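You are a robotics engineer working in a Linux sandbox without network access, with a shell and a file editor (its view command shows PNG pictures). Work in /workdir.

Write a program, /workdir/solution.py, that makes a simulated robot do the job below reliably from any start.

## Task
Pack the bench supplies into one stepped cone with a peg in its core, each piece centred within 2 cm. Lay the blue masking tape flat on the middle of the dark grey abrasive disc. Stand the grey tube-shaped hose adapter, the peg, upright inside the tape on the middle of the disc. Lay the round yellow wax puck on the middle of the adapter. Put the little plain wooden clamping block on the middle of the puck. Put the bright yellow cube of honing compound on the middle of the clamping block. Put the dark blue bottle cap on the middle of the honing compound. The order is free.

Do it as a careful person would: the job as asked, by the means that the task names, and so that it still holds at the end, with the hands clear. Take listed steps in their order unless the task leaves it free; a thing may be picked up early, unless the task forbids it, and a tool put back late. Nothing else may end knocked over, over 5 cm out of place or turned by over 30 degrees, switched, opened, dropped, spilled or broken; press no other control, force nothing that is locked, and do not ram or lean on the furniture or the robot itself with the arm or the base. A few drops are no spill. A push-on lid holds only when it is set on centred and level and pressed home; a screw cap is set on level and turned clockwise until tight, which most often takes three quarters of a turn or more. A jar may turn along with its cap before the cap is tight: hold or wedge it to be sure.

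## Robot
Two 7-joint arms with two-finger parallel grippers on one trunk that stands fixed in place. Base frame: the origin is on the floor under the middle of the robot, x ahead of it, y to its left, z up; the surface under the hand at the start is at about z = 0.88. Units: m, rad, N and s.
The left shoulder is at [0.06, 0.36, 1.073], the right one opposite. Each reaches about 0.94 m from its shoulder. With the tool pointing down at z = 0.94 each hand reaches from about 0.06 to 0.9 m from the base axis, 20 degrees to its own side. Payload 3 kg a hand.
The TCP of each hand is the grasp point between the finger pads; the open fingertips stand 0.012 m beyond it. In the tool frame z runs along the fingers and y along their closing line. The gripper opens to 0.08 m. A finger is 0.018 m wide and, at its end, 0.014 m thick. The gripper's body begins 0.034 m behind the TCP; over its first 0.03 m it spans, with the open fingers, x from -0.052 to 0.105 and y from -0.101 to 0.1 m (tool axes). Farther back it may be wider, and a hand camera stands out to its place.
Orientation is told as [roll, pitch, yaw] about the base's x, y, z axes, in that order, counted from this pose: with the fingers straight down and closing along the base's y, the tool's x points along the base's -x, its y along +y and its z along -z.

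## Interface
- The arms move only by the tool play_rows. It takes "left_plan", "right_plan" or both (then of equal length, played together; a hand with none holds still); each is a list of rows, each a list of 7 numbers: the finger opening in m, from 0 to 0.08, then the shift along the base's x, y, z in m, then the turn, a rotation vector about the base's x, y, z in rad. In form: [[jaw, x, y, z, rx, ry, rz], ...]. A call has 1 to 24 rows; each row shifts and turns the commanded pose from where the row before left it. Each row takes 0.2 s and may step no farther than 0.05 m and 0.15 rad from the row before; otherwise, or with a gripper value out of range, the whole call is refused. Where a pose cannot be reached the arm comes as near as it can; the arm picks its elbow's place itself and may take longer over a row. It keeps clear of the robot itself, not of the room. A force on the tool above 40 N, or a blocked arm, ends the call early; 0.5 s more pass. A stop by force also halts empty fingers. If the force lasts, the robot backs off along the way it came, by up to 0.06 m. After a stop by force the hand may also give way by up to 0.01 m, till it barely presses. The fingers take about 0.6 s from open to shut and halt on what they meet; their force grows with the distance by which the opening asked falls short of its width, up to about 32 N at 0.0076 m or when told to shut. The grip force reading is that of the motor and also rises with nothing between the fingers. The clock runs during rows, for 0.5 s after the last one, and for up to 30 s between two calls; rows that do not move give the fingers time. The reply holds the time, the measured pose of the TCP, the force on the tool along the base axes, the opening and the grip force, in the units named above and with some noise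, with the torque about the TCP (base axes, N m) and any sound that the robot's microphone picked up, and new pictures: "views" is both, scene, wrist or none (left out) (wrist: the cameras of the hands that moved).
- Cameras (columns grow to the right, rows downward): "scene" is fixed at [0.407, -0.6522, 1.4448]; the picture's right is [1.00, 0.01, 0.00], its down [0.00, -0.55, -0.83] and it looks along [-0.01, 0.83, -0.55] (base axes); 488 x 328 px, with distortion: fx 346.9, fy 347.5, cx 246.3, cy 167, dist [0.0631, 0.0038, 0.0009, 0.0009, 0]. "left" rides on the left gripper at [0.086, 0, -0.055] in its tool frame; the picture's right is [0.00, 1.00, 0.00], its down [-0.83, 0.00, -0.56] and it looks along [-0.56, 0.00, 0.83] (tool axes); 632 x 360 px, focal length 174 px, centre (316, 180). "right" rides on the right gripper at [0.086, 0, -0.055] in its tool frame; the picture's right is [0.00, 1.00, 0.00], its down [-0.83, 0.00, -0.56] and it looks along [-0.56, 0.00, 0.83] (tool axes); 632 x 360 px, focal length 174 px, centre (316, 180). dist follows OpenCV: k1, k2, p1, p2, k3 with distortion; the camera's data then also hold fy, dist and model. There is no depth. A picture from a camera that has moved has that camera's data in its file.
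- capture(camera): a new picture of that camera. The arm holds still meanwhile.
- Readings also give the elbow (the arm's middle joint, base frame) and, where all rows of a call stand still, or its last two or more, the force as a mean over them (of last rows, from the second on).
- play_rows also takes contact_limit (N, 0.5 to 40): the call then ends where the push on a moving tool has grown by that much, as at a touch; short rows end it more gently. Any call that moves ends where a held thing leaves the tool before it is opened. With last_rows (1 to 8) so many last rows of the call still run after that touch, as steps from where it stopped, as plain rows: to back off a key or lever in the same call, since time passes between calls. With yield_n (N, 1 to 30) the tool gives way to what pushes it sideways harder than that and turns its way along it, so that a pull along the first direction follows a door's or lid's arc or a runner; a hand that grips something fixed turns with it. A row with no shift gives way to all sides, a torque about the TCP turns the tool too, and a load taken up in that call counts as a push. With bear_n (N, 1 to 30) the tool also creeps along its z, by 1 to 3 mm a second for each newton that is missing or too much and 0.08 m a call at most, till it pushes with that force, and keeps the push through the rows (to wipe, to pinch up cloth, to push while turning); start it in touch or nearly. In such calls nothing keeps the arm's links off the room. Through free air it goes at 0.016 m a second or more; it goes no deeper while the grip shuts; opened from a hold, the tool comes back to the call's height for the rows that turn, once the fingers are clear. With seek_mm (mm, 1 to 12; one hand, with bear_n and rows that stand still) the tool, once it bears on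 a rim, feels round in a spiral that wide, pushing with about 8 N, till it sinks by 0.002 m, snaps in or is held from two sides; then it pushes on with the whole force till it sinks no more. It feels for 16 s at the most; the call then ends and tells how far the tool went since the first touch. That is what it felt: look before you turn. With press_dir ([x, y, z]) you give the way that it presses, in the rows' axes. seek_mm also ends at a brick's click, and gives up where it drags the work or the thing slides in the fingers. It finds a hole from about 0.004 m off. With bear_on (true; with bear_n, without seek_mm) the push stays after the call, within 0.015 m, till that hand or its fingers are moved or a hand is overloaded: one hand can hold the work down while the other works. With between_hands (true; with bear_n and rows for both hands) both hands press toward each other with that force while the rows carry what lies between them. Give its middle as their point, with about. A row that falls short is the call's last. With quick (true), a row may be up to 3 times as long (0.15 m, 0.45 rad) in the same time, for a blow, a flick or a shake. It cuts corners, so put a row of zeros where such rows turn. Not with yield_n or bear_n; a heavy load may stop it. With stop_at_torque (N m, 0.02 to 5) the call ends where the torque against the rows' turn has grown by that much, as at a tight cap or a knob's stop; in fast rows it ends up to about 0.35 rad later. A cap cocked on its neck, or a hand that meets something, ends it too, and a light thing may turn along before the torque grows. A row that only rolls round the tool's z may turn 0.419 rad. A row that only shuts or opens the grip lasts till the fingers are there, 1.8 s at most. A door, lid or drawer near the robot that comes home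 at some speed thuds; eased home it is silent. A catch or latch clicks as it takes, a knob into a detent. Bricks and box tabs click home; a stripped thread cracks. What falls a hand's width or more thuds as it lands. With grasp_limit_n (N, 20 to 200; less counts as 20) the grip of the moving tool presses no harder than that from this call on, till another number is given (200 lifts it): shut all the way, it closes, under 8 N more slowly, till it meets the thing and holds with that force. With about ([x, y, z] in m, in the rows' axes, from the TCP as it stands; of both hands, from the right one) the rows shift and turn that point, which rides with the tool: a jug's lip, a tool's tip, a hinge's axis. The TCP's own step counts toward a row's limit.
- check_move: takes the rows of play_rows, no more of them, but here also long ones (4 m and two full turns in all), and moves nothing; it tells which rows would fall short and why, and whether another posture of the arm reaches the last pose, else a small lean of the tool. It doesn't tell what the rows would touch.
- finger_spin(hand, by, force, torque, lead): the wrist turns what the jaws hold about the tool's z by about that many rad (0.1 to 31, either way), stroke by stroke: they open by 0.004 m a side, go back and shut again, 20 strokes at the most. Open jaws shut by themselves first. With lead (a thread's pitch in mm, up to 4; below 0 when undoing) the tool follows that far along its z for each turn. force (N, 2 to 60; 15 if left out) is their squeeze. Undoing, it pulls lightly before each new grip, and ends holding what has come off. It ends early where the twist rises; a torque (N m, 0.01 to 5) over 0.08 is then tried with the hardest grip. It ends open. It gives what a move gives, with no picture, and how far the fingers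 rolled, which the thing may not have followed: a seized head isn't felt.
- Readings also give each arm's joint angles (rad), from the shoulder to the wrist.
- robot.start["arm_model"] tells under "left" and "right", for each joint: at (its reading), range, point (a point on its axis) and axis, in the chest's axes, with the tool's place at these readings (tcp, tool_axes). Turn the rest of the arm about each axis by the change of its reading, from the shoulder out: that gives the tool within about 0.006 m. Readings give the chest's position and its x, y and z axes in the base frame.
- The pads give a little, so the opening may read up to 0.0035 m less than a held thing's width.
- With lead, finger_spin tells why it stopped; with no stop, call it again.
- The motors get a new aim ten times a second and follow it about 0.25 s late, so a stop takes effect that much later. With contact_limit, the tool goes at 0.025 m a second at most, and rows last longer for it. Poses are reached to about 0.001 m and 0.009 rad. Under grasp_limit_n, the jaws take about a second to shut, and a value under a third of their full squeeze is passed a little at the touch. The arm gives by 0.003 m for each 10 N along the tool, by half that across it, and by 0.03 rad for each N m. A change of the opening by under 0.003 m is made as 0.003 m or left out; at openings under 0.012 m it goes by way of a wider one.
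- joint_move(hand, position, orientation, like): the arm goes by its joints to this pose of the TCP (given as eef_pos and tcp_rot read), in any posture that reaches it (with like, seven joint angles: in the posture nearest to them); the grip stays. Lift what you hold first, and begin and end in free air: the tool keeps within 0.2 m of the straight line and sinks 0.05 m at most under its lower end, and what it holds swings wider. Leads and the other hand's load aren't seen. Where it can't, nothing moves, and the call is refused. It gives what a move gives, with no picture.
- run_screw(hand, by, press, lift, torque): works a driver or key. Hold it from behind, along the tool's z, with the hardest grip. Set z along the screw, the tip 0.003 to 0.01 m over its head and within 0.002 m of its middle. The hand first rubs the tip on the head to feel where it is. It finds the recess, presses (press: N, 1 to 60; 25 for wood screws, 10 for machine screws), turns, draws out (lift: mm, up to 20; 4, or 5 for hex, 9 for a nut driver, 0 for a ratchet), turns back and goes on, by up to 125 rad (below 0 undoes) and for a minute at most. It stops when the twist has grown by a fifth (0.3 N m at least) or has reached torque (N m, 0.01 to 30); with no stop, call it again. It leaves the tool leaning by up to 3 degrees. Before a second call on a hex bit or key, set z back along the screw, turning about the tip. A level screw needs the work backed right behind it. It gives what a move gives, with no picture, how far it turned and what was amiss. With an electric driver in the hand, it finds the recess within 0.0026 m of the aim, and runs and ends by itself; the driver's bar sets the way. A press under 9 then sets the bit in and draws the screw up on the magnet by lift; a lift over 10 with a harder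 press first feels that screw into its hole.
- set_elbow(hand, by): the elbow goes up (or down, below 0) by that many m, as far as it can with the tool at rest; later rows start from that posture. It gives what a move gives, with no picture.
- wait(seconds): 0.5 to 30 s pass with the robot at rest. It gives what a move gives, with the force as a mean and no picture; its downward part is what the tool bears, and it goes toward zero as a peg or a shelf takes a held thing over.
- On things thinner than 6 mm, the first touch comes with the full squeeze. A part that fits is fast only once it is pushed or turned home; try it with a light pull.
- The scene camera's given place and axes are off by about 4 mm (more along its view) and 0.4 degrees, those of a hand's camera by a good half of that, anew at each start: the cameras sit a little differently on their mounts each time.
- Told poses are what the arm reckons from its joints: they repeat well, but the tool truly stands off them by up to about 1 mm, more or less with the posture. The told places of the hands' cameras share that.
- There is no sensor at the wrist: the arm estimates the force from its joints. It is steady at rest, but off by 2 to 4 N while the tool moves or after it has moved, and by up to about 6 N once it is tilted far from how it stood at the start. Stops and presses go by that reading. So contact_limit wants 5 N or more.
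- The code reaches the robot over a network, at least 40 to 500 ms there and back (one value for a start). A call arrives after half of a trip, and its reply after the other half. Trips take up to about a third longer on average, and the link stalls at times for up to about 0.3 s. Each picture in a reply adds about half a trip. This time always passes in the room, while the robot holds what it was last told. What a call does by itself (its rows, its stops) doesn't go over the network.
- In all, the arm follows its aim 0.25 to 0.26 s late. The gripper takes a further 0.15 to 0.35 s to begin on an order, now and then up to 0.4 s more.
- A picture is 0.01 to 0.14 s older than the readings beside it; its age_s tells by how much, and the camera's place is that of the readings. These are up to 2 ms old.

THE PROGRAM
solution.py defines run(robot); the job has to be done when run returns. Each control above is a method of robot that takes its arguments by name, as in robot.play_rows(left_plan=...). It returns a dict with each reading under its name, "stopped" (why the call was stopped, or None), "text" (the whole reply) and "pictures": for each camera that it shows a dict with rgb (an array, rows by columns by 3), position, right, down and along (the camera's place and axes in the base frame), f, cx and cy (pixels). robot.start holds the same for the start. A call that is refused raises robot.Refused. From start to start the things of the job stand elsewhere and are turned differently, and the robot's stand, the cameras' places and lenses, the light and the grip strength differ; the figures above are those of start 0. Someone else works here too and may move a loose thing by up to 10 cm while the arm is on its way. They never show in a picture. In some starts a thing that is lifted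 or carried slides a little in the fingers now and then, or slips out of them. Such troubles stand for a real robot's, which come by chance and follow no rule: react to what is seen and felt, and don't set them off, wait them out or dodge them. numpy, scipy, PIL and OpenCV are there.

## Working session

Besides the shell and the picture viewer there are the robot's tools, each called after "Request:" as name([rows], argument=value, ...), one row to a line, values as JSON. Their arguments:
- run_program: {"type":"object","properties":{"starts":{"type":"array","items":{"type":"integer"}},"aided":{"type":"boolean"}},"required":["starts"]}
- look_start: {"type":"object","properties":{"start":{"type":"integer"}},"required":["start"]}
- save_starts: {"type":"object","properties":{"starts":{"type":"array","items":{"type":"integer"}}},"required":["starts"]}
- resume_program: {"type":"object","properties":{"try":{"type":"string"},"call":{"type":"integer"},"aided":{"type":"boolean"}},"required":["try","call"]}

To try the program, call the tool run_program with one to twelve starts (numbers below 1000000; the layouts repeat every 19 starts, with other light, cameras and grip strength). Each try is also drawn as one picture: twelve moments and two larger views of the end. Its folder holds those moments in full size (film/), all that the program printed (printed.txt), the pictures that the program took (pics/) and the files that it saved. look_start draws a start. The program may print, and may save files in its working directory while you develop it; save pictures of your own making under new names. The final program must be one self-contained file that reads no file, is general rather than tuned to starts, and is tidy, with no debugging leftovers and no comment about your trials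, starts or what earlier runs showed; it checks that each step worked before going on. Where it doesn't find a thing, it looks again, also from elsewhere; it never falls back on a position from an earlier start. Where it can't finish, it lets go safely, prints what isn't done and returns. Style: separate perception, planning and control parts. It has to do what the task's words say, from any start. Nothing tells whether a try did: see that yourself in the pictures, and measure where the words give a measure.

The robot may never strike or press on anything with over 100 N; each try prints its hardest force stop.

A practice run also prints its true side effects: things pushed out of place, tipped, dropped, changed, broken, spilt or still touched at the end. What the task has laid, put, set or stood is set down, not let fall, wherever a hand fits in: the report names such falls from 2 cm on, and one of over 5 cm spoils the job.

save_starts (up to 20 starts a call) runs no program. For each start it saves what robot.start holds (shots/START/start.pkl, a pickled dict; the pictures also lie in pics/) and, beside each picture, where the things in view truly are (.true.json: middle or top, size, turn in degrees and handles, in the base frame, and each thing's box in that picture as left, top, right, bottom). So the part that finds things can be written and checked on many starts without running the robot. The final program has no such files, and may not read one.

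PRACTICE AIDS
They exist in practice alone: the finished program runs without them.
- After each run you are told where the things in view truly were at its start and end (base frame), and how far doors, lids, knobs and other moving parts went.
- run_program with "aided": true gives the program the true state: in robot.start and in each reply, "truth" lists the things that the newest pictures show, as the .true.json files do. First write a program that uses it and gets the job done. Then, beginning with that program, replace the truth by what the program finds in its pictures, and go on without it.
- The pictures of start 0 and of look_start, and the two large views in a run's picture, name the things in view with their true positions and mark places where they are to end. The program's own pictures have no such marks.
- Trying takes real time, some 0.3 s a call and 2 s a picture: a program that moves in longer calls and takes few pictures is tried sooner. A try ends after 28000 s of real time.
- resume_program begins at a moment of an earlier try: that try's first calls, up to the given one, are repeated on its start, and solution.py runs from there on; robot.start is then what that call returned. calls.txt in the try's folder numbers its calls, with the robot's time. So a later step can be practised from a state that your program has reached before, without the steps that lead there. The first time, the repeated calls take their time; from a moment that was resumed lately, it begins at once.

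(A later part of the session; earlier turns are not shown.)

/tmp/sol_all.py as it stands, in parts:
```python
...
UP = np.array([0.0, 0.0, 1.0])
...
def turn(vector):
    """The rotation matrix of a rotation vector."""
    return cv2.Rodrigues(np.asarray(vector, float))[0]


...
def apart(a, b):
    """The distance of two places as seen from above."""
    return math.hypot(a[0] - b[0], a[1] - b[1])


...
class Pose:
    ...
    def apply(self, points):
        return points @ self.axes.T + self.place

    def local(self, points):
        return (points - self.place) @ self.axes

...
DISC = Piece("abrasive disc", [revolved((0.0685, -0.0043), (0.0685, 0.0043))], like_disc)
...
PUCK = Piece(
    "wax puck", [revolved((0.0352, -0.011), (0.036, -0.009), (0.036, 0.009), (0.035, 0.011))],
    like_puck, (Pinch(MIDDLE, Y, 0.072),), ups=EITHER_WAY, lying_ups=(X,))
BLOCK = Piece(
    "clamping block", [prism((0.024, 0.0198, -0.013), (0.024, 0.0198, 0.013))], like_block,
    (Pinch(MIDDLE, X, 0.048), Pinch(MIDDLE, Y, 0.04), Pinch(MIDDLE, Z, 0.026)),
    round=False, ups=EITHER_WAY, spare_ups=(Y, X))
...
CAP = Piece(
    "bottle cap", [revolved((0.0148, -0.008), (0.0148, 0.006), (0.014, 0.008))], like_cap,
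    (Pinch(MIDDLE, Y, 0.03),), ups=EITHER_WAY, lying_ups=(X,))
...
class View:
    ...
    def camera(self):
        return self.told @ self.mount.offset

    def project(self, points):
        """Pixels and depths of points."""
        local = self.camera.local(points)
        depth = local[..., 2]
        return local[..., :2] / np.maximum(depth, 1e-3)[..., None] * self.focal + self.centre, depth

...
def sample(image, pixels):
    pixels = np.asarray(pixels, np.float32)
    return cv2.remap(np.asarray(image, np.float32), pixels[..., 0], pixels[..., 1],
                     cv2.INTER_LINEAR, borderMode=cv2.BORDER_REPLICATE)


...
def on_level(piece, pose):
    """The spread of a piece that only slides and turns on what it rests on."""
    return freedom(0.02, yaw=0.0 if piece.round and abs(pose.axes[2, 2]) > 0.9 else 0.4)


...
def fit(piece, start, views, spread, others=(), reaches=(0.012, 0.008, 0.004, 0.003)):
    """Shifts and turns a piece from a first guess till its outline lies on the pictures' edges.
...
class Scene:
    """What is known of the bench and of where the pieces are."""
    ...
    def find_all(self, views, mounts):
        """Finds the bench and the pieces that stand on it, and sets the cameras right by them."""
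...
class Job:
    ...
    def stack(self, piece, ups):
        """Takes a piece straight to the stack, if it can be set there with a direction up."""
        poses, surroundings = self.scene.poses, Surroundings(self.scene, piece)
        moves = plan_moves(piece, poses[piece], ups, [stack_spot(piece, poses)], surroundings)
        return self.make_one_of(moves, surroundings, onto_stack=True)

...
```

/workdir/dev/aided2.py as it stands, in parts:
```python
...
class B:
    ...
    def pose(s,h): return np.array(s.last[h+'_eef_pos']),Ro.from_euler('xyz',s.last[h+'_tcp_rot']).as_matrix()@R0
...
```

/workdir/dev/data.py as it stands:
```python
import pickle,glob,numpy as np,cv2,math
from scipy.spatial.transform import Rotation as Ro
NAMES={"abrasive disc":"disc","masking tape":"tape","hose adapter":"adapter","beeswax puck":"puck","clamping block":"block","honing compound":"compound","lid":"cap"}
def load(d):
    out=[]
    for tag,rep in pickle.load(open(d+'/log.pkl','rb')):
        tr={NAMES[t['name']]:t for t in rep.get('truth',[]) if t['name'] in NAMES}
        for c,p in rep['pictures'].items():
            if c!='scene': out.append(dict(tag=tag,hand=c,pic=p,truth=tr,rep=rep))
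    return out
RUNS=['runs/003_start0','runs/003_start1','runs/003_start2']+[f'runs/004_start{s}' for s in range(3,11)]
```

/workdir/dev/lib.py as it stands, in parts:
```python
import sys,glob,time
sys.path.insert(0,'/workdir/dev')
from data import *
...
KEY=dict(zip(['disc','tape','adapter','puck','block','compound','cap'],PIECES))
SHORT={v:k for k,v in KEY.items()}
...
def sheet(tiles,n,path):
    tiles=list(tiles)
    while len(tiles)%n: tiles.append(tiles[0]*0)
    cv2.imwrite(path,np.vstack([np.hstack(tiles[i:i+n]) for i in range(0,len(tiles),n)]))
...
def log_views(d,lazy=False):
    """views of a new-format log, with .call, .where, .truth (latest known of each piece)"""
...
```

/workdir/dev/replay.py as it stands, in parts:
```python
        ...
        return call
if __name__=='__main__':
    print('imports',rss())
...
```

Request:
run_program(starts=[1280,1281,1282,1283,1284,1285,1286,1287])

```text
start 1280: the program ran to its end; ended at 325 s after 185 calls; force stops 0; side effects: none; picture: runs/016_start1280/film.png
truly, at the start (base frame, m): masking tape middle [0.437, 0.393, 0.892], turned 96.0 degrees; abrasive disc middle [0.46, 0.13, 0.884], turned -92.0 degrees; hose adapter middle [0.49, 0.592, 0.925], turned 88.0 degrees; beeswax puck middle [0.376, -0.059, 0.891], turned -122.0 degrees; clamping block middle [0.48, -0.103, 0.893], turned 66.0 degrees; honing compound middle [0.466, -0.177, 0.893], turned -151.0 degrees; lid middle [0.53, -0.175, 0.888], turned -90.0 degrees; worn carbide insert middle [0.629, 0.27, 0.954], turned -108.0 degrees; helical cutterhead middle [0.629, 0.28, 0.923], turned -90.0 degrees; cutterhead cradle middle [0.629, 0.27, 0.903], turned -90.0 degrees; walnut panel middle [0.659, -0.135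, 0.889], turned -90.0 degrees; brass brush middle [0.711, 0.269, 0.889], turned -87.0 degrees; carbide insert middle [0.612, 0.03, 0.885], turned -81.0 degrees; carbide insert middle [0.636, 0.03, 0.885], turned -63.0 degrees; waterstone middle [0.624, 0.56, 0.898], turned -90.0 degrees; insert tray middle [0.624, 0.05, 0.888], turned -90.0 degrees
truly, at the end (base frame, m): masking tape middle [0.461, 0.131, 0.901], turned 66.0 degrees; abrasive disc middle [0.46, 0.13, 0.884], turned -92.0 degrees; hose adapter middle [0.461, 0.129, 0.934], turned 28.0 degrees; beeswax puck middle [0.459, 0.131, 0.99], turned -121.0 degrees; clamping block middle [0.458, 0.13, 1.014], turned 68.0 degrees; honing compound middle [0.458, 0.131, 1.04], turned -121.0 degrees; lid middle [0.459, 0.13, 1.061], turned -90.0 degrees; beech blank middle [0.424, -0.375, 0.9], turned -85.0 degrees; wax tin lid middle [0.554, -0.395, 0.916], turned -90.0 degrees; wooden mallet middle [0.544, -0.555, 0.91], turned 2.0 degrees; wax tin middle [0.554, -0.395, 0.899], turned -90.0 degrees; waterstone middle [0.624, 0.56, 0.898], turned -90.0 degrees; bench chisel middle [0.709, 0.554, 0.891], turned 180.0 degrees
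Taking the masking tape to the stack.
Taking the hose adapter to the stack.
Taking the wax puck to the stack.
Taking the clamping block to the stack.
Setback: the clamping block is not where it was.
Taking the clamping block to the stack.
Taking the honing compound to the stack.
Taking the bottle cap to the stack.
The stack is complete.

start 1281: the program ran to its end; ended at 352 s after 205 calls; force stops 0; side effects: clamp pad tipped; picture: runs/016_start1281/film.png
truly, at the start (base frame, m): masking tape middle [0.508, 0.29, 0.892], turned 179.0 degrees; abrasive disc middle [0.382, -0.025, 0.884], turned 93.0 degrees; hose adapter middle [0.462, 0.463, 0.925], turned -141.0 degrees; beeswax puck middle [0.451, -0.159, 0.891], turned 79.0 degrees; clamping block middle [0.624, -0.123, 0.893], turned 0.0 degrees; honing compound middle [0.435, -0.29, 0.893], turned 21.0 degrees; lid middle [0.53, -0.315, 0.888], turned -90.0 degrees; walnut panel middle [0.659, -0.275, 0.889], turned -90.0 degrees; worn carbide insert middle [0.629, 0.22, 0.954], turned -108.0 degrees; sanding block middle [0.634, -0.435, 0.895], turned -5.0 degrees; helical cutterhead middle [0.629, 0.23, 0.923], turned -90.0 degrees; carbide insert middle [0.612, -0.02, 0.885], turned -81.0 degrees; carbide insert middle [0.636, -0.02, 0.885], turned -63.0 degrees; cutterhead cradle middle [0.629, 0.22, 0.903], turned -90.0 degrees; insert tray middle [0.624, 0.0, 0.888], turned -90.0 degrees; wax tin lid middle [0.554, -0.535, 0.916], turned -90.0 degrees
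truly, at the end (base frame, m): masking tape middle [0.381, -0.024, 0.901], turned 150.0 degrees; abrasive disc middle [0.382, -0.025, 0.884], turned 93.0 degrees; hose adapter middle [0.38, -0.025, 0.934], turned 155.0 degrees; beeswax puck middle [0.38, -0.026, 0.99], turned 49.0 degrees; clamping block middle [0.381, -0.027, 1.014], turned -35.0 degrees; honing compound middle [0.381, -0.025, 1.04], turned -39.0 degrees; lid middle [0.381, -0.024, 1.061], turned -31.0 degrees; beech blank middle [0.424, -0.515, 0.9], turned -85.0 degrees; wax tin lid middle [0.554, -0.535, 0.916], turned -90.0 degrees; wax tin middle [0.554, -0.535, 0.899], turned -90.0 degrees; wooden mallet middle [0.544, -0.695, 0.91], turned 2.0 degrees; sanding block middle [0.634, -0.435, 0.895], turned -5.0 degrees
Taking the masking tape to the stack.
Taking the hose adapter to the stack.
Setback: the hose adapter is not where it was.
Taking the hose adapter to the stack.
Taking the wax puck to the stack.
Taking the clamping block to the stack.
Setback: the clamping block slipped out of the fingers.
Taking the clamping block to the stack.
Taking the honing compound to the stack.
Taking the bottle cap to the stack.
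The stack is complete.

start 1282: the program ran to its end; ended at 288 s after 182 calls; force stops 0; side effects: none; picture: runs/016_start1282/film.png
truly, at the start (base frame, m): masking tape middle [0.384, 0.119, 0.892], turned -175.0 degrees; abrasive disc middle [0.464, -0.027, 0.884], turned -89.0 degrees; hose adapter middle [0.391, 0.406, 0.925], turned -163.0 degrees; beeswax puck middle [0.42, -0.265, 0.891], turned -96.0 degrees; clamping block middle [0.545, -0.246, 0.893], turned 75.0 degrees; honing compound middle [0.414, -0.38, 0.893], turned -36.0 degrees; lid middle [0.53, -0.313, 0.888], turned -90.0 degrees; worn carbide insert middle [0.629, 0.22, 0.954], turned -108.0 degrees; helical cutterhead middle [0.629, 0.23, 0.923], turned -90.0 degrees; cutterhead cradle middle [0.629, 0.22, 0.903], turned -90.0 degrees; walnut panel middle [0.659, -0.273, 0.889], turned -90.0 degrees; brass brush middle [0.711, 0.219, 0.889], turned -87.0 degrees; sanding block middle [0.634, -0.433, 0.895], turned -5.0 degrees; carbide insert middle [0.612, 0.02, 0.885], turned -90.0 degrees; carbide insert middle [0.636, 0.02, 0.885], turned -72.0 degrees; insert tray middle [0.624, 0.0, 0.888], turned -90.0 degrees
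truly, at the end (base frame, m): masking tape middle [0.463, -0.028, 0.901], turned -175.0 degrees; abrasive disc middle [0.464, -0.027, 0.884], turned -89.0 degrees; hose adapter middle [0.463, -0.028, 0.934], turned 167.0 degrees; beeswax puck middle [0.463, -0.028, 0.99], turned -95.0 degrees; clamping block middle [0.462, -0.029, 1.014], turned 45.0 degrees; honing compound middle [0.464, -0.029, 1.04], turned -37.0 degrees; lid middle [0.464, -0.031, 1.061], turned -60.0 degrees; beech blank middle [0.424, -0.513, 0.9], turned -85.0 degrees; wax tin lid middle [0.554, -0.533, 0.916], turned -90.0 degrees; wax tin middle [0.554, -0.533, 0.899], turned -90.0 degrees; waterstone middle [0.624, 0.51, 0.898], turned -90.0 degrees; wooden mallet middle [0.544, -0.693, 0.91], turned 2.0 degrees; sanding block middle [0.634, -0.433, 0.895], turned -5.0 degrees; pine board middle [0.515, 0.89, 0.894], turned -90.0 degrees; bench chisel middle [0.709, 0.504, 0.891], turned 180.0 degrees
Taking the masking tape to the stack.
Taking the hose adapter to the stack.
Setback: the hose adapter is not where it was.
Taking the hose adapter to the stack.
Taking the wax puck to the stack.
Taking the clamping block to the stack.
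Taking the honing compound to the stack.
Taking the bottle cap to the stack.
The stack is complete.

start 1283: the program ran to its end; ended at 255 s after 170 calls; force stops 0; side effects: none; picture: runs/016_start1283/film.png
truly, at the start (base frame, m): masking tape middle [0.349, 0.247, 0.892], turned -106.0 degrees; abrasive disc middle [0.39, 0.024, 0.884], turned 31.0 degrees; hose adapter middle [0.413, 0.547, 0.925], turned 164.0 degrees; beeswax puck middle [0.331, -0.144, 0.891], turned 179.0 degrees; clamping block middle [0.616, -0.071, 0.893], turned -19.0 degrees; honing compound middle [0.439, -0.341, 0.893], turned -80.0 degrees; lid middle [0.438, -0.23, 0.888], turned -90.0 degrees; worn carbide insert middle [0.579, 0.27, 0.954], turned -108.0 degrees; helical cutterhead middle [0.579, 0.28, 0.923], turned -90.0 degrees; cutterhead cradle middle [0.579, 0.27, 0.903], turned -90.0 degrees; walnut panel middle [0.567, -0.19, 0.889], turned -90.0 degrees; brass brush middle [0.661, 0.269, 0.889], turned -87.0 degrees; carbide insert middle [0.562, 0.07, 0.885], turned -90.0 degrees; carbide insert middle [0.586, 0.07, 0.885], turned -72.0 degrees; insert tray middle [0.574, 0.05, 0.888], turned -90.0 degrees; carbide insert middle [0.562, 0.03, 0.885], turned -81.0 degrees
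truly, at the end (base frame, m): masking tape middle [0.39, 0.023, 0.901], turned -106.0 degrees; abrasive disc middle [0.39, 0.024, 0.884], turned 31.0 degrees; hose adapter middle [0.39, 0.024, 0.934], turned 110.0 degrees; beeswax puck middle [0.389, 0.026, 0.99], turned 178.0 degrees; clamping block middle [0.389, 0.025, 1.014], turned -20.0 degrees; honing compound middle [0.39, 0.024, 1.04], turned -51.0 degrees; lid middle [0.39, 0.023, 1.061], turned -60.0 degrees; beech blank middle [0.332, -0.43, 0.9], turned -85.0 degrees; wax tin lid middle [0.462, -0.45, 0.916], turned -90.0 degrees; wax tin middle [0.462, -0.45, 0.899], turned -90.0 degrees; wooden mallet middle [0.452, -0.61, 0.91], turned 2.0 degrees; waterstone middle [0.574, 0.56, 0.898], turned -90.0 degrees; sanding block middle [0.542, -0.35, 0.895], turned -5.0 degrees; bench chisel middle [0.659, 0.554, 0.891], turned 180.0 degrees; helical cutterhead middle [0.579, 0.28, 0.923], turned -90.0 degrees; bench chisel middle [0.705, 0.554, 0.891], turned 178.0 degrees
Taking the masking tape to the stack.
Taking the hose adapter to the stack.
The hose adapter has slid in the fingers.
Taking the wax puck to the stack.
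Taking the clamping block to the stack.
Taking the honing compound to the stack.
The honing compound has slid in the fingers.
Taking the bottle cap to the stack.
The stack is complete.

start 1284: the program ran to its end; ended at 270 s after 180 calls; force stops 0; side effects: none; picture: runs/016_start1284/film.png
truly, at the start (base frame, m): masking tape middle [0.5, 0.208, 0.892], turned -64.0 degrees; abrasive disc middle [0.413, -0.016, 0.884], turned -12.0 degrees; hose adapter middle [0.495, 0.348, 0.925], turned 157.0 degrees; beeswax puck middle [0.382, -0.185, 0.891], turned -89.0 degrees; clamping block middle [0.43, -0.266, 0.893], turned 81.0 degrees; honing compound middle [0.363, -0.326, 0.893], turned 118.0 degrees; lid middle [0.495, -0.28, 0.888], turned -90.0 degrees; worn carbide insert middle [0.629, 0.22, 0.954], turned -108.0 degrees; helical cutterhead middle [0.629, 0.23, 0.923], turned -90.0 degrees; walnut panel middle [0.625, -0.24, 0.889], turned -90.0 degrees; cutterhead cradle middle [0.629, 0.22, 0.903], turned -90.0 degrees; brass brush middle [0.711, 0.219, 0.889], turned -87.0 degrees; sanding block middle [0.6, -0.4, 0.895], turned -5.0 degrees; bench dog middle [0.784, 0.269, 0.891], turned -10.0 degrees; wax tin lid middle [0.52, -0.5, 0.916], turned -90.0 degrees; beech blank middle [0.39, -0.48, 0.9], turned -85.0 degrees
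truly, at the end (base frame, m): masking tape middle [0.412, -0.016, 0.901], turned -95.0 degrees; abrasive disc middle [0.413, -0.016, 0.884], turned -12.0 degrees; hose adapter middle [0.413, -0.015, 0.934], turned 127.0 degrees; beeswax puck middle [0.412, -0.014, 0.99], turned -89.0 degrees; clamping block middle [0.411, -0.017, 1.014], turned 49.0 degrees; honing compound middle [0.411, -0.018, 1.04], turned 118.0 degrees; lid middle [0.411, -0.016, 1.061], turned -51.0 degrees; beech blank middle [0.39, -0.48, 0.9], turned -85.0 degrees; wax tin lid middle [0.52, -0.5, 0.916], turned -90.0 degrees; wax tin middle [0.52, -0.5, 0.899], turned -90.0 degrees; wooden mallet middle [0.51, -0.66, 0.91], turned 2.0 degrees; waterstone middle [0.624, 0.51, 0.898], turned -90.0 degrees; sanding block middle [0.6, -0.4, 0.895], turned -5.0 degrees; bench chisel middle [0.709, 0.504, 0.891], turned 180.0 degrees
Taking the masking tape to the stack.
Taking the hose adapter to the stack.
Taking the wax puck to the stack.
Taking the clamping block to the stack.
Setback: the clamping block is not where it was.
Taking the clamping block to the stack.
Taking the honing compound to the stack.
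Taking the bottle cap to the stack.
The stack is complete.

start 1285: the program ran to its end; ended at 273 s after 164 calls; force stops 0; side effects: none; picture: runs/016_start1285/film.png
truly, at the start (base frame, m): masking tape middle [0.393, 0.199, 0.892], turned 83.0 degrees; abrasive disc middle [0.486, 0.036, 0.884], turned -19.0 degrees; hose adapter middle [0.529, 0.513, 0.925], turned 178.0 degrees; beeswax puck middle [0.445, -0.144, 0.891], turned -46.0 degrees; clamping block middle [0.545, -0.168, 0.893], turned 140.0 degrees; honing compound middle [0.369, -0.335, 0.893], turned 157.0 degrees; lid middle [0.53, -0.239, 0.888], turned -90.0 degrees; worn carbide insert middle [0.629, 0.17, 0.954], turned -108.0 degrees; insert screw middle [0.629, 0.17, 0.951], turned -90.0 degrees; helical cutterhead middle [0.629, 0.18, 0.923], turned -90.0 degrees; cutterhead cradle middle [0.629, 0.17, 0.903], turned -90.0 degrees; sanding block middle [0.634, -0.359, 0.895], turned -5.0 degrees; walnut panel middle [0.659, -0.199, 0.889], turned -90.0 degrees; wax tin lid middle [0.554, -0.459, 0.916], turned -90.0 degrees; brass brush middle [0.711, 0.169, 0.889], turned -87.0 degrees; wax tin middle [0.554, -0.459, 0.899], turned -90.0 degrees
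truly, at the end (base frame, m): masking tape middle [0.485, 0.036, 0.901], turned 84.0 degrees; abrasive disc middle [0.486, 0.036, 0.884], turned -19.0 degrees; hose adapter middle [0.486, 0.035, 0.934], turned 148.0 degrees; beeswax puck middle [0.485, 0.036, 0.99], turned -46.0 degrees; clamping block middle [0.484, 0.036, 1.014], turned 141.0 degrees; honing compound middle [0.485, 0.037, 1.04], turned -143.0 degrees; lid middle [0.483, 0.036, 1.061], turned -60.0 degrees; beech blank middle [0.424, -0.439, 0.9], turned -85.0 degrees; wax tin lid middle [0.554, -0.459, 0.916], turned -90.0 degrees; wax tin middle [0.554, -0.459, 0.899], turned -90.0 degrees; wooden mallet middle [0.544, -0.619, 0.91], turned 2.0 degrees; waterstone middle [0.624, 0.46, 0.898], turned -90.0 degrees; pine board middle [0.515, 0.84, 0.894], turned -90.0 degrees; sanding block middle [0.634, -0.359, 0.895], turned -5.0 degrees; low-angle block plane middle [0.684, 0.735, 0.906], turned -86.0 degrees; bench chisel middle [0.709, 0.454, 0.891], turned 180.0 degrees
Taking the masking tape to the stack.
Taking the hose adapter to the stack.
Taking the wax puck to the stack.
Taking the clamping block to the stack.
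Taking the honing compound to the stack.
Taking the bottle cap to the stack.
The stack is complete.

start 1286: the program ran to its end; ended at 295 s after 168 calls; force stops 0; side effects: none; picture: runs/016_start1286/film.png
truly, at the start (base frame, m): masking tape middle [0.563, 0.127, 0.892], turned 96.0 degrees; abrasive disc middle [0.456, -0.05, 0.884], turned 37.0 degrees; hose adapter middle [0.571, 0.519, 0.925], turned 100.0 degrees; beeswax puck middle [0.498, -0.231, 0.891], turned 56.0 degrees; clamping block middle [0.678, -0.131, 0.893], turned 136.0 degrees; honing compound middle [0.43, -0.405, 0.893], turned -131.0 degrees; lid middle [0.58, -0.312, 0.888], turned -90.0 degrees; worn carbide insert middle [0.679, 0.22, 0.954], turned -108.0 degrees; helical cutterhead middle [0.679, 0.23, 0.923], turned -90.0 degrees; walnut panel middle [0.709, -0.272, 0.889], turned -90.0 degrees; sanding block middle [0.684, -0.432, 0.895], turned -5.0 degrees; cutterhead cradle middle [0.679, 0.22, 0.903], turned -90.0 degrees; beech blank middle [0.474, -0.512, 0.9], turned -85.0 degrees; wax tin lid middle [0.604, -0.532, 0.916], turned -90.0 degrees; wax tin middle [0.604, -0.532, 0.899], turned -90.0 degrees; brass brush middle [0.761, 0.219, 0.889], turned -87.0 degrees
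truly, at the end (base frame, m): masking tape middle [0.456, -0.049, 0.901], turned 67.0 degrees; abrasive disc middle [0.456, -0.05, 0.884], turned 37.0 degrees; hose adapter middle [0.457, -0.051, 0.934], turned 32.0 degrees; beeswax puck middle [0.456, -0.051, 0.99], turned 56.0 degrees; clamping block middle [0.456, -0.05, 1.014], turned 136.0 degrees; honing compound middle [0.456, -0.049, 1.04], turned -131.0 degrees; lid middle [0.456, -0.049, 1.061], turned -60.0 degrees; beech blank middle [0.474, -0.512, 0.9], turned -85.0 degrees; wax tin lid middle [0.604, -0.532, 0.916], turned -90.0 degrees; wax tin middle [0.604, -0.532, 0.899], turned -90.0 degrees; waterstone middle [0.674, 0.51, 0.898], turned -90.0 degrees; wooden mallet middle [0.594, -0.692, 0.91], turned 2.0 degrees; sanding block middle [0.684, -0.432, 0.895], turned -5.0 degrees
Taking the masking tape to the stack.
Taking the hose adapter to the stack.
The hose adapter has slid in the fingers.
The hose adapter has slid in the fingers.
Taking the wax puck to the stack.
Taking the clamping block to the stack.
Taking the honing compound to the stack.
Taking the bottle cap to the stack.
The stack is complete.

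start 1287: the program ran to its end; ended at 334 s after 186 calls; force stops 0; side effects: none; picture: runs/016_start1287/film.png
truly, at the start (base frame, m): masking tape middle [0.499, 0.296, 0.892], turned 10.0 degrees; abrasive disc middle [0.504, 0.0, 0.884], turned -90.0 degrees; hose adapter middle [0.505, 0.474, 0.925], turned 26.0 degrees; beeswax puck middle [0.482, -0.189, 0.891], turned -69.0 degrees; clamping block middle [0.506, -0.308, 0.893], turned 84.0 degrees; honing compound middle [0.375, -0.129, 0.893], turned -136.0 degrees; lid middle [0.584, -0.28, 0.888], turned -90.0 degrees; worn carbide insert middle [0.629, 0.22, 0.954], turned -108.0 degrees; helical cutterhead middle [0.629, 0.23, 0.923], turned -90.0 degrees; cutterhead cradle middle [0.629, 0.22, 0.903], turned -90.0 degrees; brass brush middle [0.711, 0.219, 0.889], turned -87.0 degrees; carbide insert middle [0.612, -0.02, 0.885], turned -81.0 degrees; carbide insert middle [0.636, -0.02, 0.885], turned -63.0 degrees; insert tray middle [0.624, 0.0, 0.888], turned -90.0 degrees; carbide insert middle [0.612, 0.02, 0.885], turned -90.0 degrees; bench dog middle [0.784, 0.269, 0.891], turned -10.0 degrees
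truly, at the end (base frame, m): masking tape middle [0.503, -0.001, 0.901], turned -76.0 degrees; abrasive disc middle [0.504, 0.0, 0.884], turned -90.0 degrees; hose adapter middle [0.504, -0.001, 0.934], turned -5.0 degrees; beeswax puck middle [0.503, 0.001, 0.99], turned -69.0 degrees; clamping block middle [0.503, -0.001, 1.014], turned 114.0 degrees; honing compound middle [0.503, 0.001, 1.04], turned -135.0 degrees; lid middle [0.503, 0.0, 1.061], turned -30.0 degrees; beech blank middle [0.478, -0.48, 0.9], turned -85.0 degrees; wax tin lid middle [0.608, -0.5, 0.916], turned -90.0 degrees; wax tin middle [0.608, -0.5, 0.899], turned -90.0 degrees; waterstone middle [0.624, 0.51, 0.898], turned -90.0 degrees; wooden mallet middle [0.598, -0.66, 0.91], turned 2.0 degrees
Taking the masking tape to the stack.
Setback: the masking tape is not where it was.
Taking the masking tape to the stack.
Taking the hose adapter to the stack.
Taking the wax puck to the stack.
Taking the clamping block to the stack.
Taking the honing compound to the stack.
Taking the bottle cap to the stack.
The stack is complete.
```

```bash
cd /workdir && ls runs/016_start1281 runs/016_start1281/pics | head -120 | tr '\n' ' '; echo; sed -n 118,165p runs/016_start1281/calls.txt | cut -c1-200; cat runs/016_start1281/pics/$(ls runs/016_start1281/pics | grep json | tail -1)
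```

```text
runs/016_start1281: calls.txt film film.png pics printed.txt solution.py  runs/016_start1281/pics: 000_left.json 000_left.png 000_right.json 000_right.png 000_scene.json 000_scene.png 004_left.json 004_left.png 006_left.json 006_left.png 009_left.json 009_left.png 011_left.json 011_left.png 014_left.json 014_left.png 016_left.json 016_left.png 019_left.json 019_left.png 021_left.json 021_left.png 025_right.json 025_right.png 028_right.json 028_right.png 031_right.json 031_right.png 033_right.json 033_right.png 036_right.json 036_right.png 038_right.json 038_right.png 041_right.json 041_right.png 043_right.json 043_right.png 049_left.json 049_left.png 052_left.json 052_left.png 055_left.json 055_left.png 058_left.json 058_left.png 060_left.json 060_left.png 068_left.json 068_left.png 073_left.json 073_left.png 075_left.json 075_left.png 080_left.json 080_left.png 083_left.json 083_left.png 085_left.json 085_left.png 088_left.json 088_left.png 093_left.json 093_left.png 096_left.json 096_left.png 099_left.json 099_left.png 102_left.json 102_left.png 104_left.json 104_left.png 106_left.json 106_left.png 113_left.json 113_left.png 119_right.json 119_right.png 121_right.json 121_right.png 125_right.json 125_right.png 127_right.json 127_right.png 129_right.json 129_right.png 136_right.json 136_right.png 140_right.json 140_right.png 143_right.json 143_right.png 146_right.json 146_right.png 148_right.json 148_right.png 155_right.json 155_right.png 157_right.json 157_right.png 160_right.json 160_right.png 162_right.json 162_right.png 167_right.json 167_right.png 169_right.json 169_right.png 172_right.json 172_right.png 174_right.json 
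118 214.3 s play_rows
119 216.1 s play_rows
120 216.3 s capture
121 218.5 s play_rows
122 218.7 s capture
123 220.8 s play_rows
124 222.5 s wait
125 225.3 s play_rows
126 226.8 s play_rows
127 229.7 s play_rows
128 229.9 s capture
129 233.1 s play_rows
130 233.2 s capture
131 236.6 s play_rows
132 236.8 s capture
133 240.0 s play_rows
134 240.2 s capture
135 245.0 s check_move
136 249.7 s play_rows
137 250.8 s play_rows
138 251.0 s capture
139 253.0 s play_rows
140 253.2 s capture
141 255.9 s play_rows
142 258.1 s play_rows
143 258.3 s capture
144 260.8 s play_rows
145 260.9 s capture
146 263.6 s play_rows
147 263.8 s capture
148 265.7 s play_rows
149 268.0 s play_rows
150 269.1 s play_rows
151 271.2 s play_rows
152 272.4 s play_rows
153 272.6 s capture
154 273.2 s check_move
155 275.7 s play_rows
156 277.0 s play_rows
157 277.2 s capture
158 279.4 s play_rows
159 279.5 s capture
160 282.4 s play_rows
161 284.3 s play_rows
162 284.5 s capture
163 287.1 s play_rows
164 287.2 s capture
165 289.6 s play_rows
{"position": [0.4978, 0.0205, 1.1938], "right": [0.3606, -0.9328, -0.0003], "down": [-0.7692, -0.2976, 0.5655], "along": [-0.5275, -0.2037, -0.8247], "f": 174.2, "cx": 316.0, "cy": 180.0, "age_s": 0.102}
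```

View /workdir/runs/016_start1281/film.png

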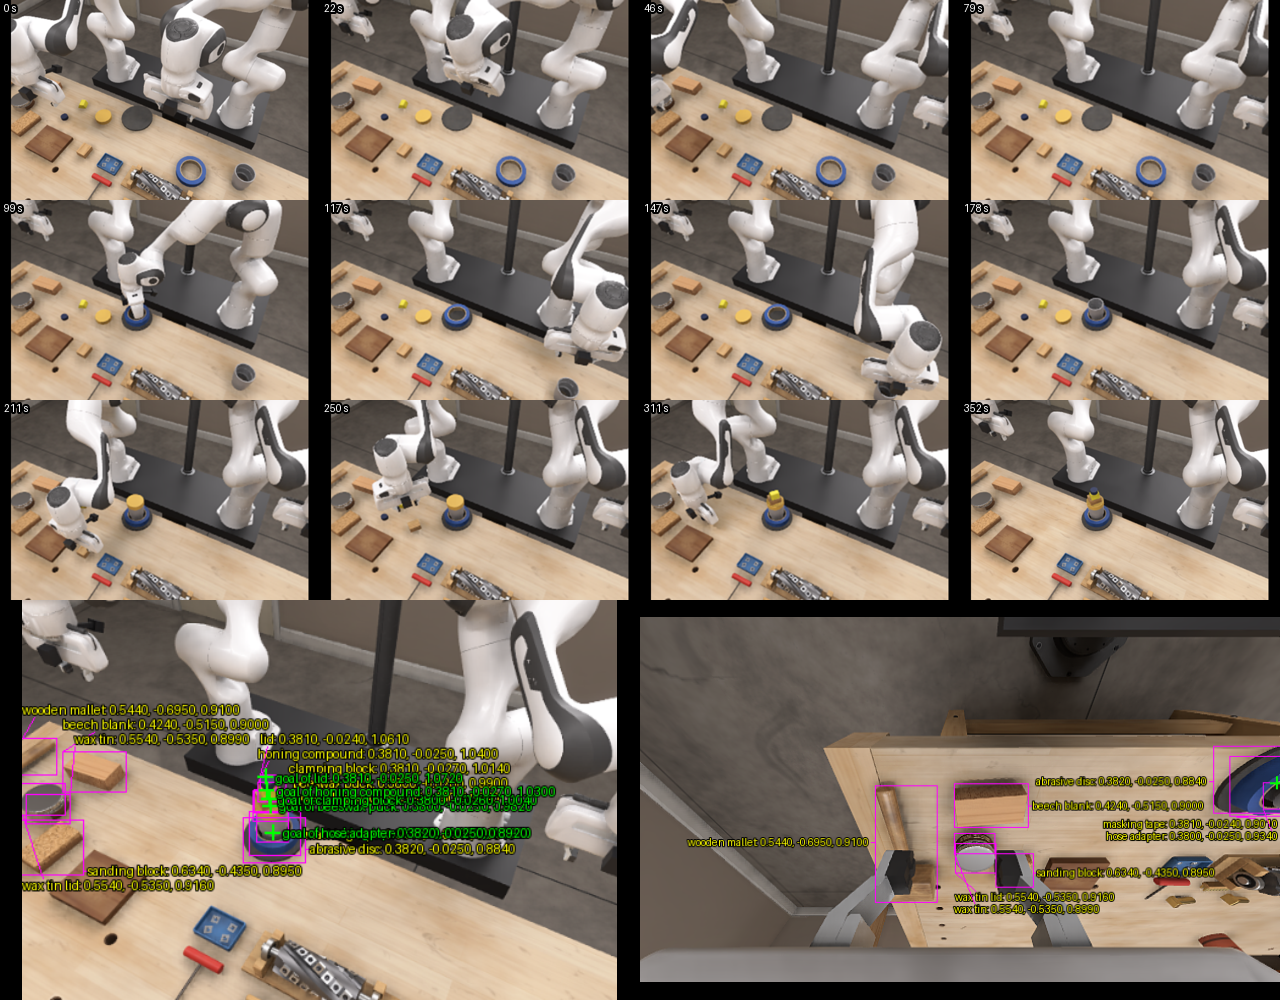

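```bash
cd /workdir && python3 - <<'E'
import cv2,json,numpy as np,glob
d='runs/016_start1281/pics/'
fs=sorted(glob.glob(d+'*_right.png'))
fs=[f for f in fs if 135<int(f.split('/')[-1][:3])<200]
T=[]
for f in fs[:16]:
    j=json.load(open(f[:-3]+'json')); im=cv2.imread(f)[40:330,156:476].copy()
    cv2.putText(im,f.split('/')[-1][:3]+' '+str(np.round(j['position'],2)),(2,12),0,.45,(0,0,255),1); T.append(im)
while len(T)%4: T.append(T[0]*0)
cv2.imwrite('/tmp/s.png',np.vstack([np.hstack(T[i:i+4]) for i in range(0,len(T),4)]))
E
```

```text
(no output)
```

View /tmp/s.png

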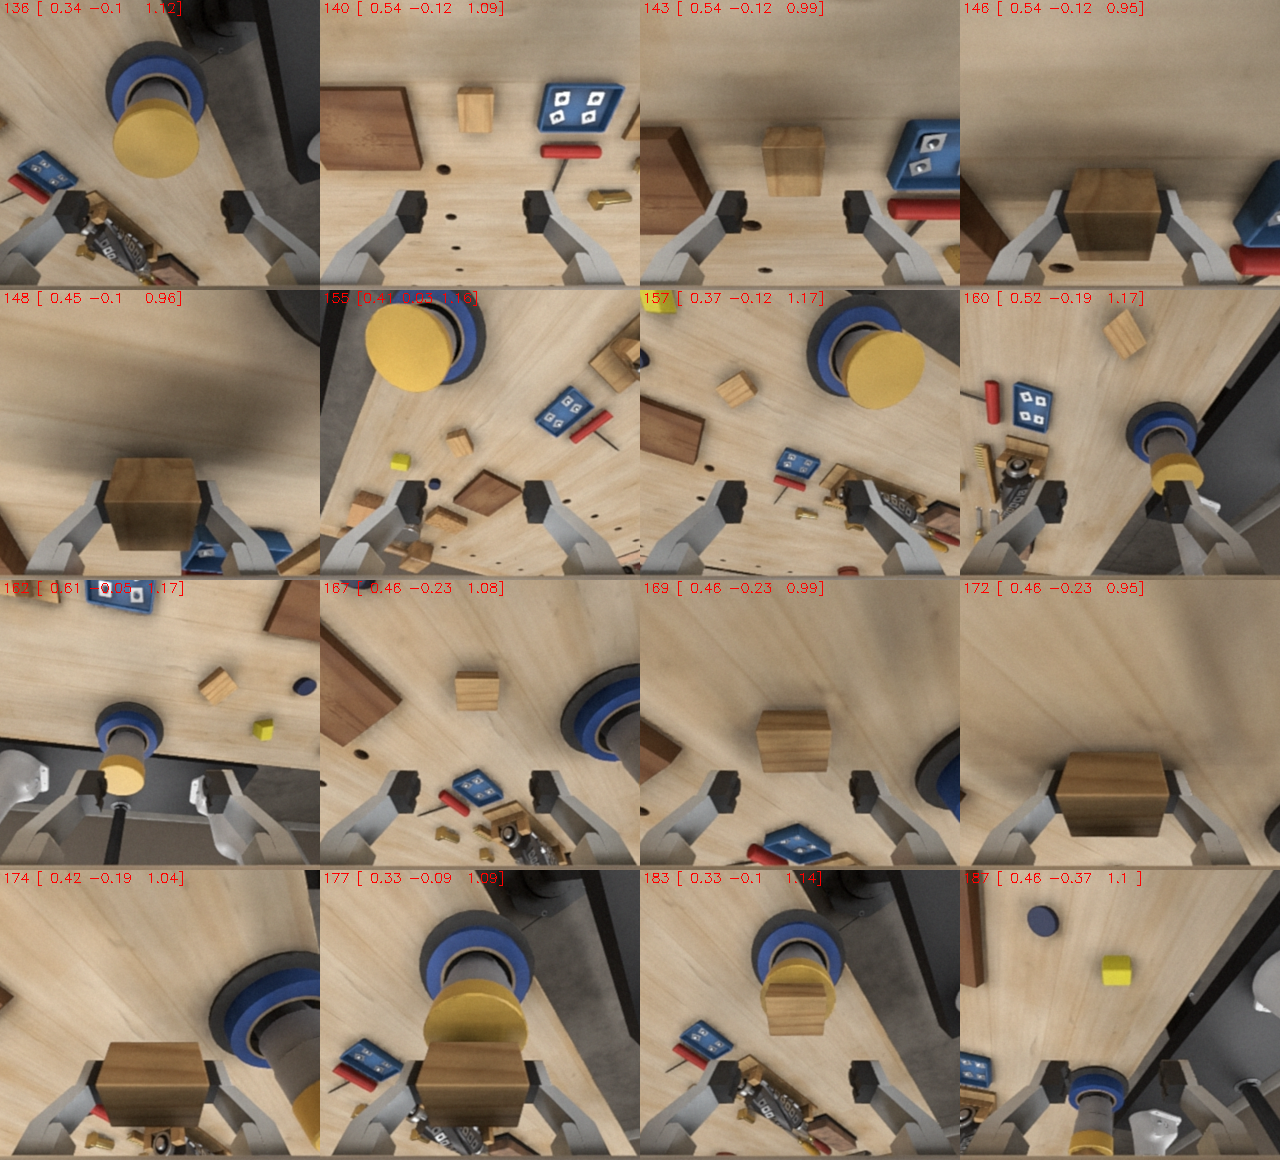

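```bash
cd /workdir && for n in "clamping block" "beeswax puck" "lid"; do echo $n; grep "truth $n" runs/*/printed.txt | awk -F'] ' '{split($2,a," "); if (a[2]>170) {split($1,b,"/"); print b[2]}}' | uniq -c | tr '\n' ' '; echo; done; ls runs/*/log.pkl | wc -l
cat > dev/faces_data.py <<'E'
"""Collects crops of views near block/puck/cap with fitted poses, from logs (true tilt where known)."""
import sys; sys.path.insert(0,'/workdir/dev')
from lib import *
import re
def collect(run):
    m,V,log=log_views(run,lazy=True)
    sc=Scene(); sc.find_all(V[:16],list(m.values()))
    txt=open(f'/workdir/runs/{run}/printed.txt').read().split('\n')
    # believed poses by call, from the printed confirms
    out=[]
    start={p:sc.poses[p] for p in (BLOCK,PUCK,CAP) if p in sc.poses}
    for i,v in enumerate(V):
        w=None
        for p in start:
            t=v.truth.get(p)
            if t is not None:
                if min(t['tilt'],180-t['tilt'])>3: continue
                cands=[(Pose(turn(UP*math.radians(t['yaw'])),np.array(t['centre'],float)),t['tilt']>90)]
            else:
                z={PUCK:.9896,BLOCK:1.0136,CAP:1.0606}[p]
                cands=[(start[p],False)]
                if DISC in sc.poses and v.where.startswith(('look<transfer','look<look_from<review')):
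                    cands+=[(Pose(turn(UP*a),np.r_[sc.poses[DISC].place[:2],z]),False) for a in ([0] if p.round else np.arange(6)*math.pi/6)]
            cands=[c for c in cands if apart(v.tool.place,c[0].place)<.25]
            if not cands or v.opening<.02 or 'watch' in v.where or v.where.startswith('look<take'): continue
            w=w or (v.make() if hasattr(v,'make') else v)
            best=max(((fit(p,c,[w],on_level(p,c)),f) for c,f in cands),key=lambda s:s[0].quality)
            s,f=best
            if s.quality<.75 or s.share<.9 or np.linalg.norm(w.camera.place-s.pose.place)>.42: continue
            px=w.project(s.pose.place)[0].astype(int); a=np.clip(px-80,0,None); b=px+80
            out.append(dict(run=run,call=v.call,where=v.where,piece=SHORT[p],axes=s.pose.axes,place=s.pose.place,flipped=f,q=s.quality,
                 light=w.colours[2][a[1]:b[1],a[0]:b[0]].copy(),corner=a,cam=(w.camera.axes,w.camera.place),focal=w.focal,centre=w.centre,onstack=s.pose.place[2]>.95))
    return out
if __name__=='__main__':
    import multiprocessing as mp,os
    runs=sorted(d.split('/')[-2] for d in glob.glob('/workdir/runs/*/log.pkl'))
    def safe(r):
        try: return collect(r)
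        except Exception as e: print(r,repr(e)); return []
    with mp.Pool(4) as P: R=P.map(safe,runs,1)
    pickle.dump([x for r in R for x in r],open('/tmp/faces.pkl','wb')); print(sum(map(len,R)))
E
nproc; time OMP_NUM_THREADS=1 python3 dev/faces_data.py
```

```text
clamping block
     13 006_start18       3 012_start29       6 012_start31 
beeswax puck
     17 006_start18 
lid
      2 012_start28 
40
2
1790
real	6m52.385s
user	13m24.242s
sys	0m4.373s
```

```bash
cd /workdir && grep "truth beeswax\|truth clamping\|Setback\|DROP" runs/006_start18/printed.txt | cut -c1-110 | head -40; cat > /tmp/f1.py <<'E'
import sys; sys.path.insert(0,'/workdir/dev')
from lib import *
D=pickle.load(open('/tmp/faces.pkl','rb'))
def face(x,cell=.001,share=1.0):
    p=KEY[x['piece']]; hx,hy,hz=p.corners.max(0)
    g=np.stack(np.meshgrid(np.arange(-.036,.0361,cell),np.arange(-.036,.0361,cell),indexing='ij'),-1)
    pts=Pose(x['axes'],x['place']).apply(np.dstack([g,np.full(g.shape[:2],hz)]))
    l=Pose(*x['cam']).local(pts); px=l[...,:2]/l[...,2:]*x['focal']+x['centre']-x['corner']
    return sample(x['light'],px)
T=[]
for pc in ('block','puck','cap'):
  for fl in (False,True):
    X=[x for x in D if x['piece']==pc and x['flipped']==fl]; print(pc,fl,len(X))
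    rng=np.random.default_rng(0)
    X=[X[i] for i in rng.permutation(len(X))[:18 if not fl else 9]]
    row=[]
    for x in X:
        f=face(x); f=f-np.median(f[28:45,28:45])
        im=cv2.cvtColor(cv2.resize(np.clip(128+f*400,0,255).astype(np.uint8),(142,142)),cv2.COLOR_GRAY2BGR)
        cv2.putText(im,f"{x['run'][9:]} d{np.linalg.norm(x['cam'][1]-x['place']):.2f}"+' F'*fl,(2,12),0,.45,(0,0,255),1); row.append(im)
    while len(row)%9: row.append(row[0]*0)
    T+=row
sheet(T,9,'/tmp/s.png')
E
python3 /tmp/f1.py
```

```text
      truth beeswax puck [0.359, -0.445, 0.891] 112.0 0 [0.88, 0.902]
      truth clamping block [0.548, -0.317, 0.893] -43.0 0 [0.88, 0.906]
      truth beeswax puck [0.358, -0.447, 0.891] 112.0 0 [0.88, 0.903]
      truth beeswax puck [0.442, -0.319, 0.91] 126.0 0 [0.899, 0.921]
      truth beeswax puck [0.454, -0.262, 0.974] 131.0 0 [0.963, 0.986]
      truth beeswax puck [0.482, -0.145, 1.01] 142.0 0 [0.999, 1.021]
      truth beeswax puck [0.483, -0.147, 0.995] 142.0 0 [0.983, 1.006]
      truth beeswax puck [0.483, -0.147, 0.99] 142.0 0 [0.979, 1.001]
      truth clamping block [0.528, -0.266, 0.986] -25.0 0 [0.973, 1.0]
      truth clamping block [0.483, -0.148, 1.034] 16.0 0 [1.021, 1.047]
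      truth clamping block [0.483, -0.147, 1.018] 17.0 0 [1.005, 1.031]
      truth clamping block [0.483, -0.148, 1.014] 17.0 0 [1.001, 1.027]
      truth beeswax puck [0.436, -0.041, 0.918] -123.0 104 [0.869, 0.966]
      truth clamping block [0.437, 0.038, 0.935] 0.0 143 [0.909, 0.96]
      truth beeswax puck [0.434, -0.036, 0.918] -110.0 113 [0.87, 0.965]
      truth clamping block [0.439, 0.061, 0.906] -8.0 162 [0.887, 0.925]
      truth beeswax puck [0.416, -0.001, 0.899] -89.0 165 [0.876, 0.923]
      truth clamping block [0.442, 0.122, 0.893] 29.0 180 [0.88, 0.906]
      truth beeswax puck [0.418, -0.004, 0.891] -88.0 180 [0.88, 0.902]
      truth beeswax puck [0.414, 0.01, 0.891] -89.0 180 [0.88, 0.902]
      truth beeswax puck [0.416, 0.089, 0.891] -89.0 180 [0.88, 0.902]
      truth clamping block [0.443, 0.173, 0.893] 28.0 180 [0.88, 0.906]
      truth clamping block [0.444, 0.175, 0.893] 31.0 180 [0.88, 0.906]
      truth beeswax puck [0.413, 0.09, 0.891] -89.0 180 [0.88, 0.902]
      truth beeswax puck [0.41, 0.09, 0.891] -89.0 180 [0.88, 0.902]
      truth beeswax puck [0.41, 0.119, 0.891] -90.0 180 [0.88, 0.902]
      truth clamping block [0.445, 0.206, 0.893] 28.0 180 [0.88, 0.906]
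      truth beeswax puck [0.402, 0.186, 0.891] -90.0 180 [0.88, 0.902]
      truth clamping block [0.439, 0.273, 0.893] 25.0 180 [0.88, 0.906]
      truth clamping block [0.44, 0.275, 0.893] 26.0 180 [0.88, 0.906]
      truth beeswax puck [0.4, 0.19, 0.891] -90.0 180 [0.88, 0.902]
      truth beeswax puck [0.398, 0.19, 0.891] -91.0 180 [0.88, 0.902]
      truth clamping block [0.442, 0.277, 0.893] 29.0 180 [0.88, 0.906]
      truth beeswax puck [0.395, 0.19, 0.891] -91.0 180 [0.88, 0.902]
      truth beeswax puck [0.393, 0.19, 0.891] -91.0 180 [0.88, 0.902]
      truth beeswax puck [0.387, 0.186, 0.891] -89.0 180 [0.88, 0.902]
      truth clamping block [0.444, 0.28, 0.893] 31.0 180 [0.88, 0.906]
Setback: the honing compound did not get to its goal.
Setback: the left hand did not reach its place.
      truth beeswax puck [0.461, 0.031, 0.937] -104.0 180 [0.926, 0.948]
block False 504
block True 11
puck False 535
puck True 0
cap False 730
cap True 10
```

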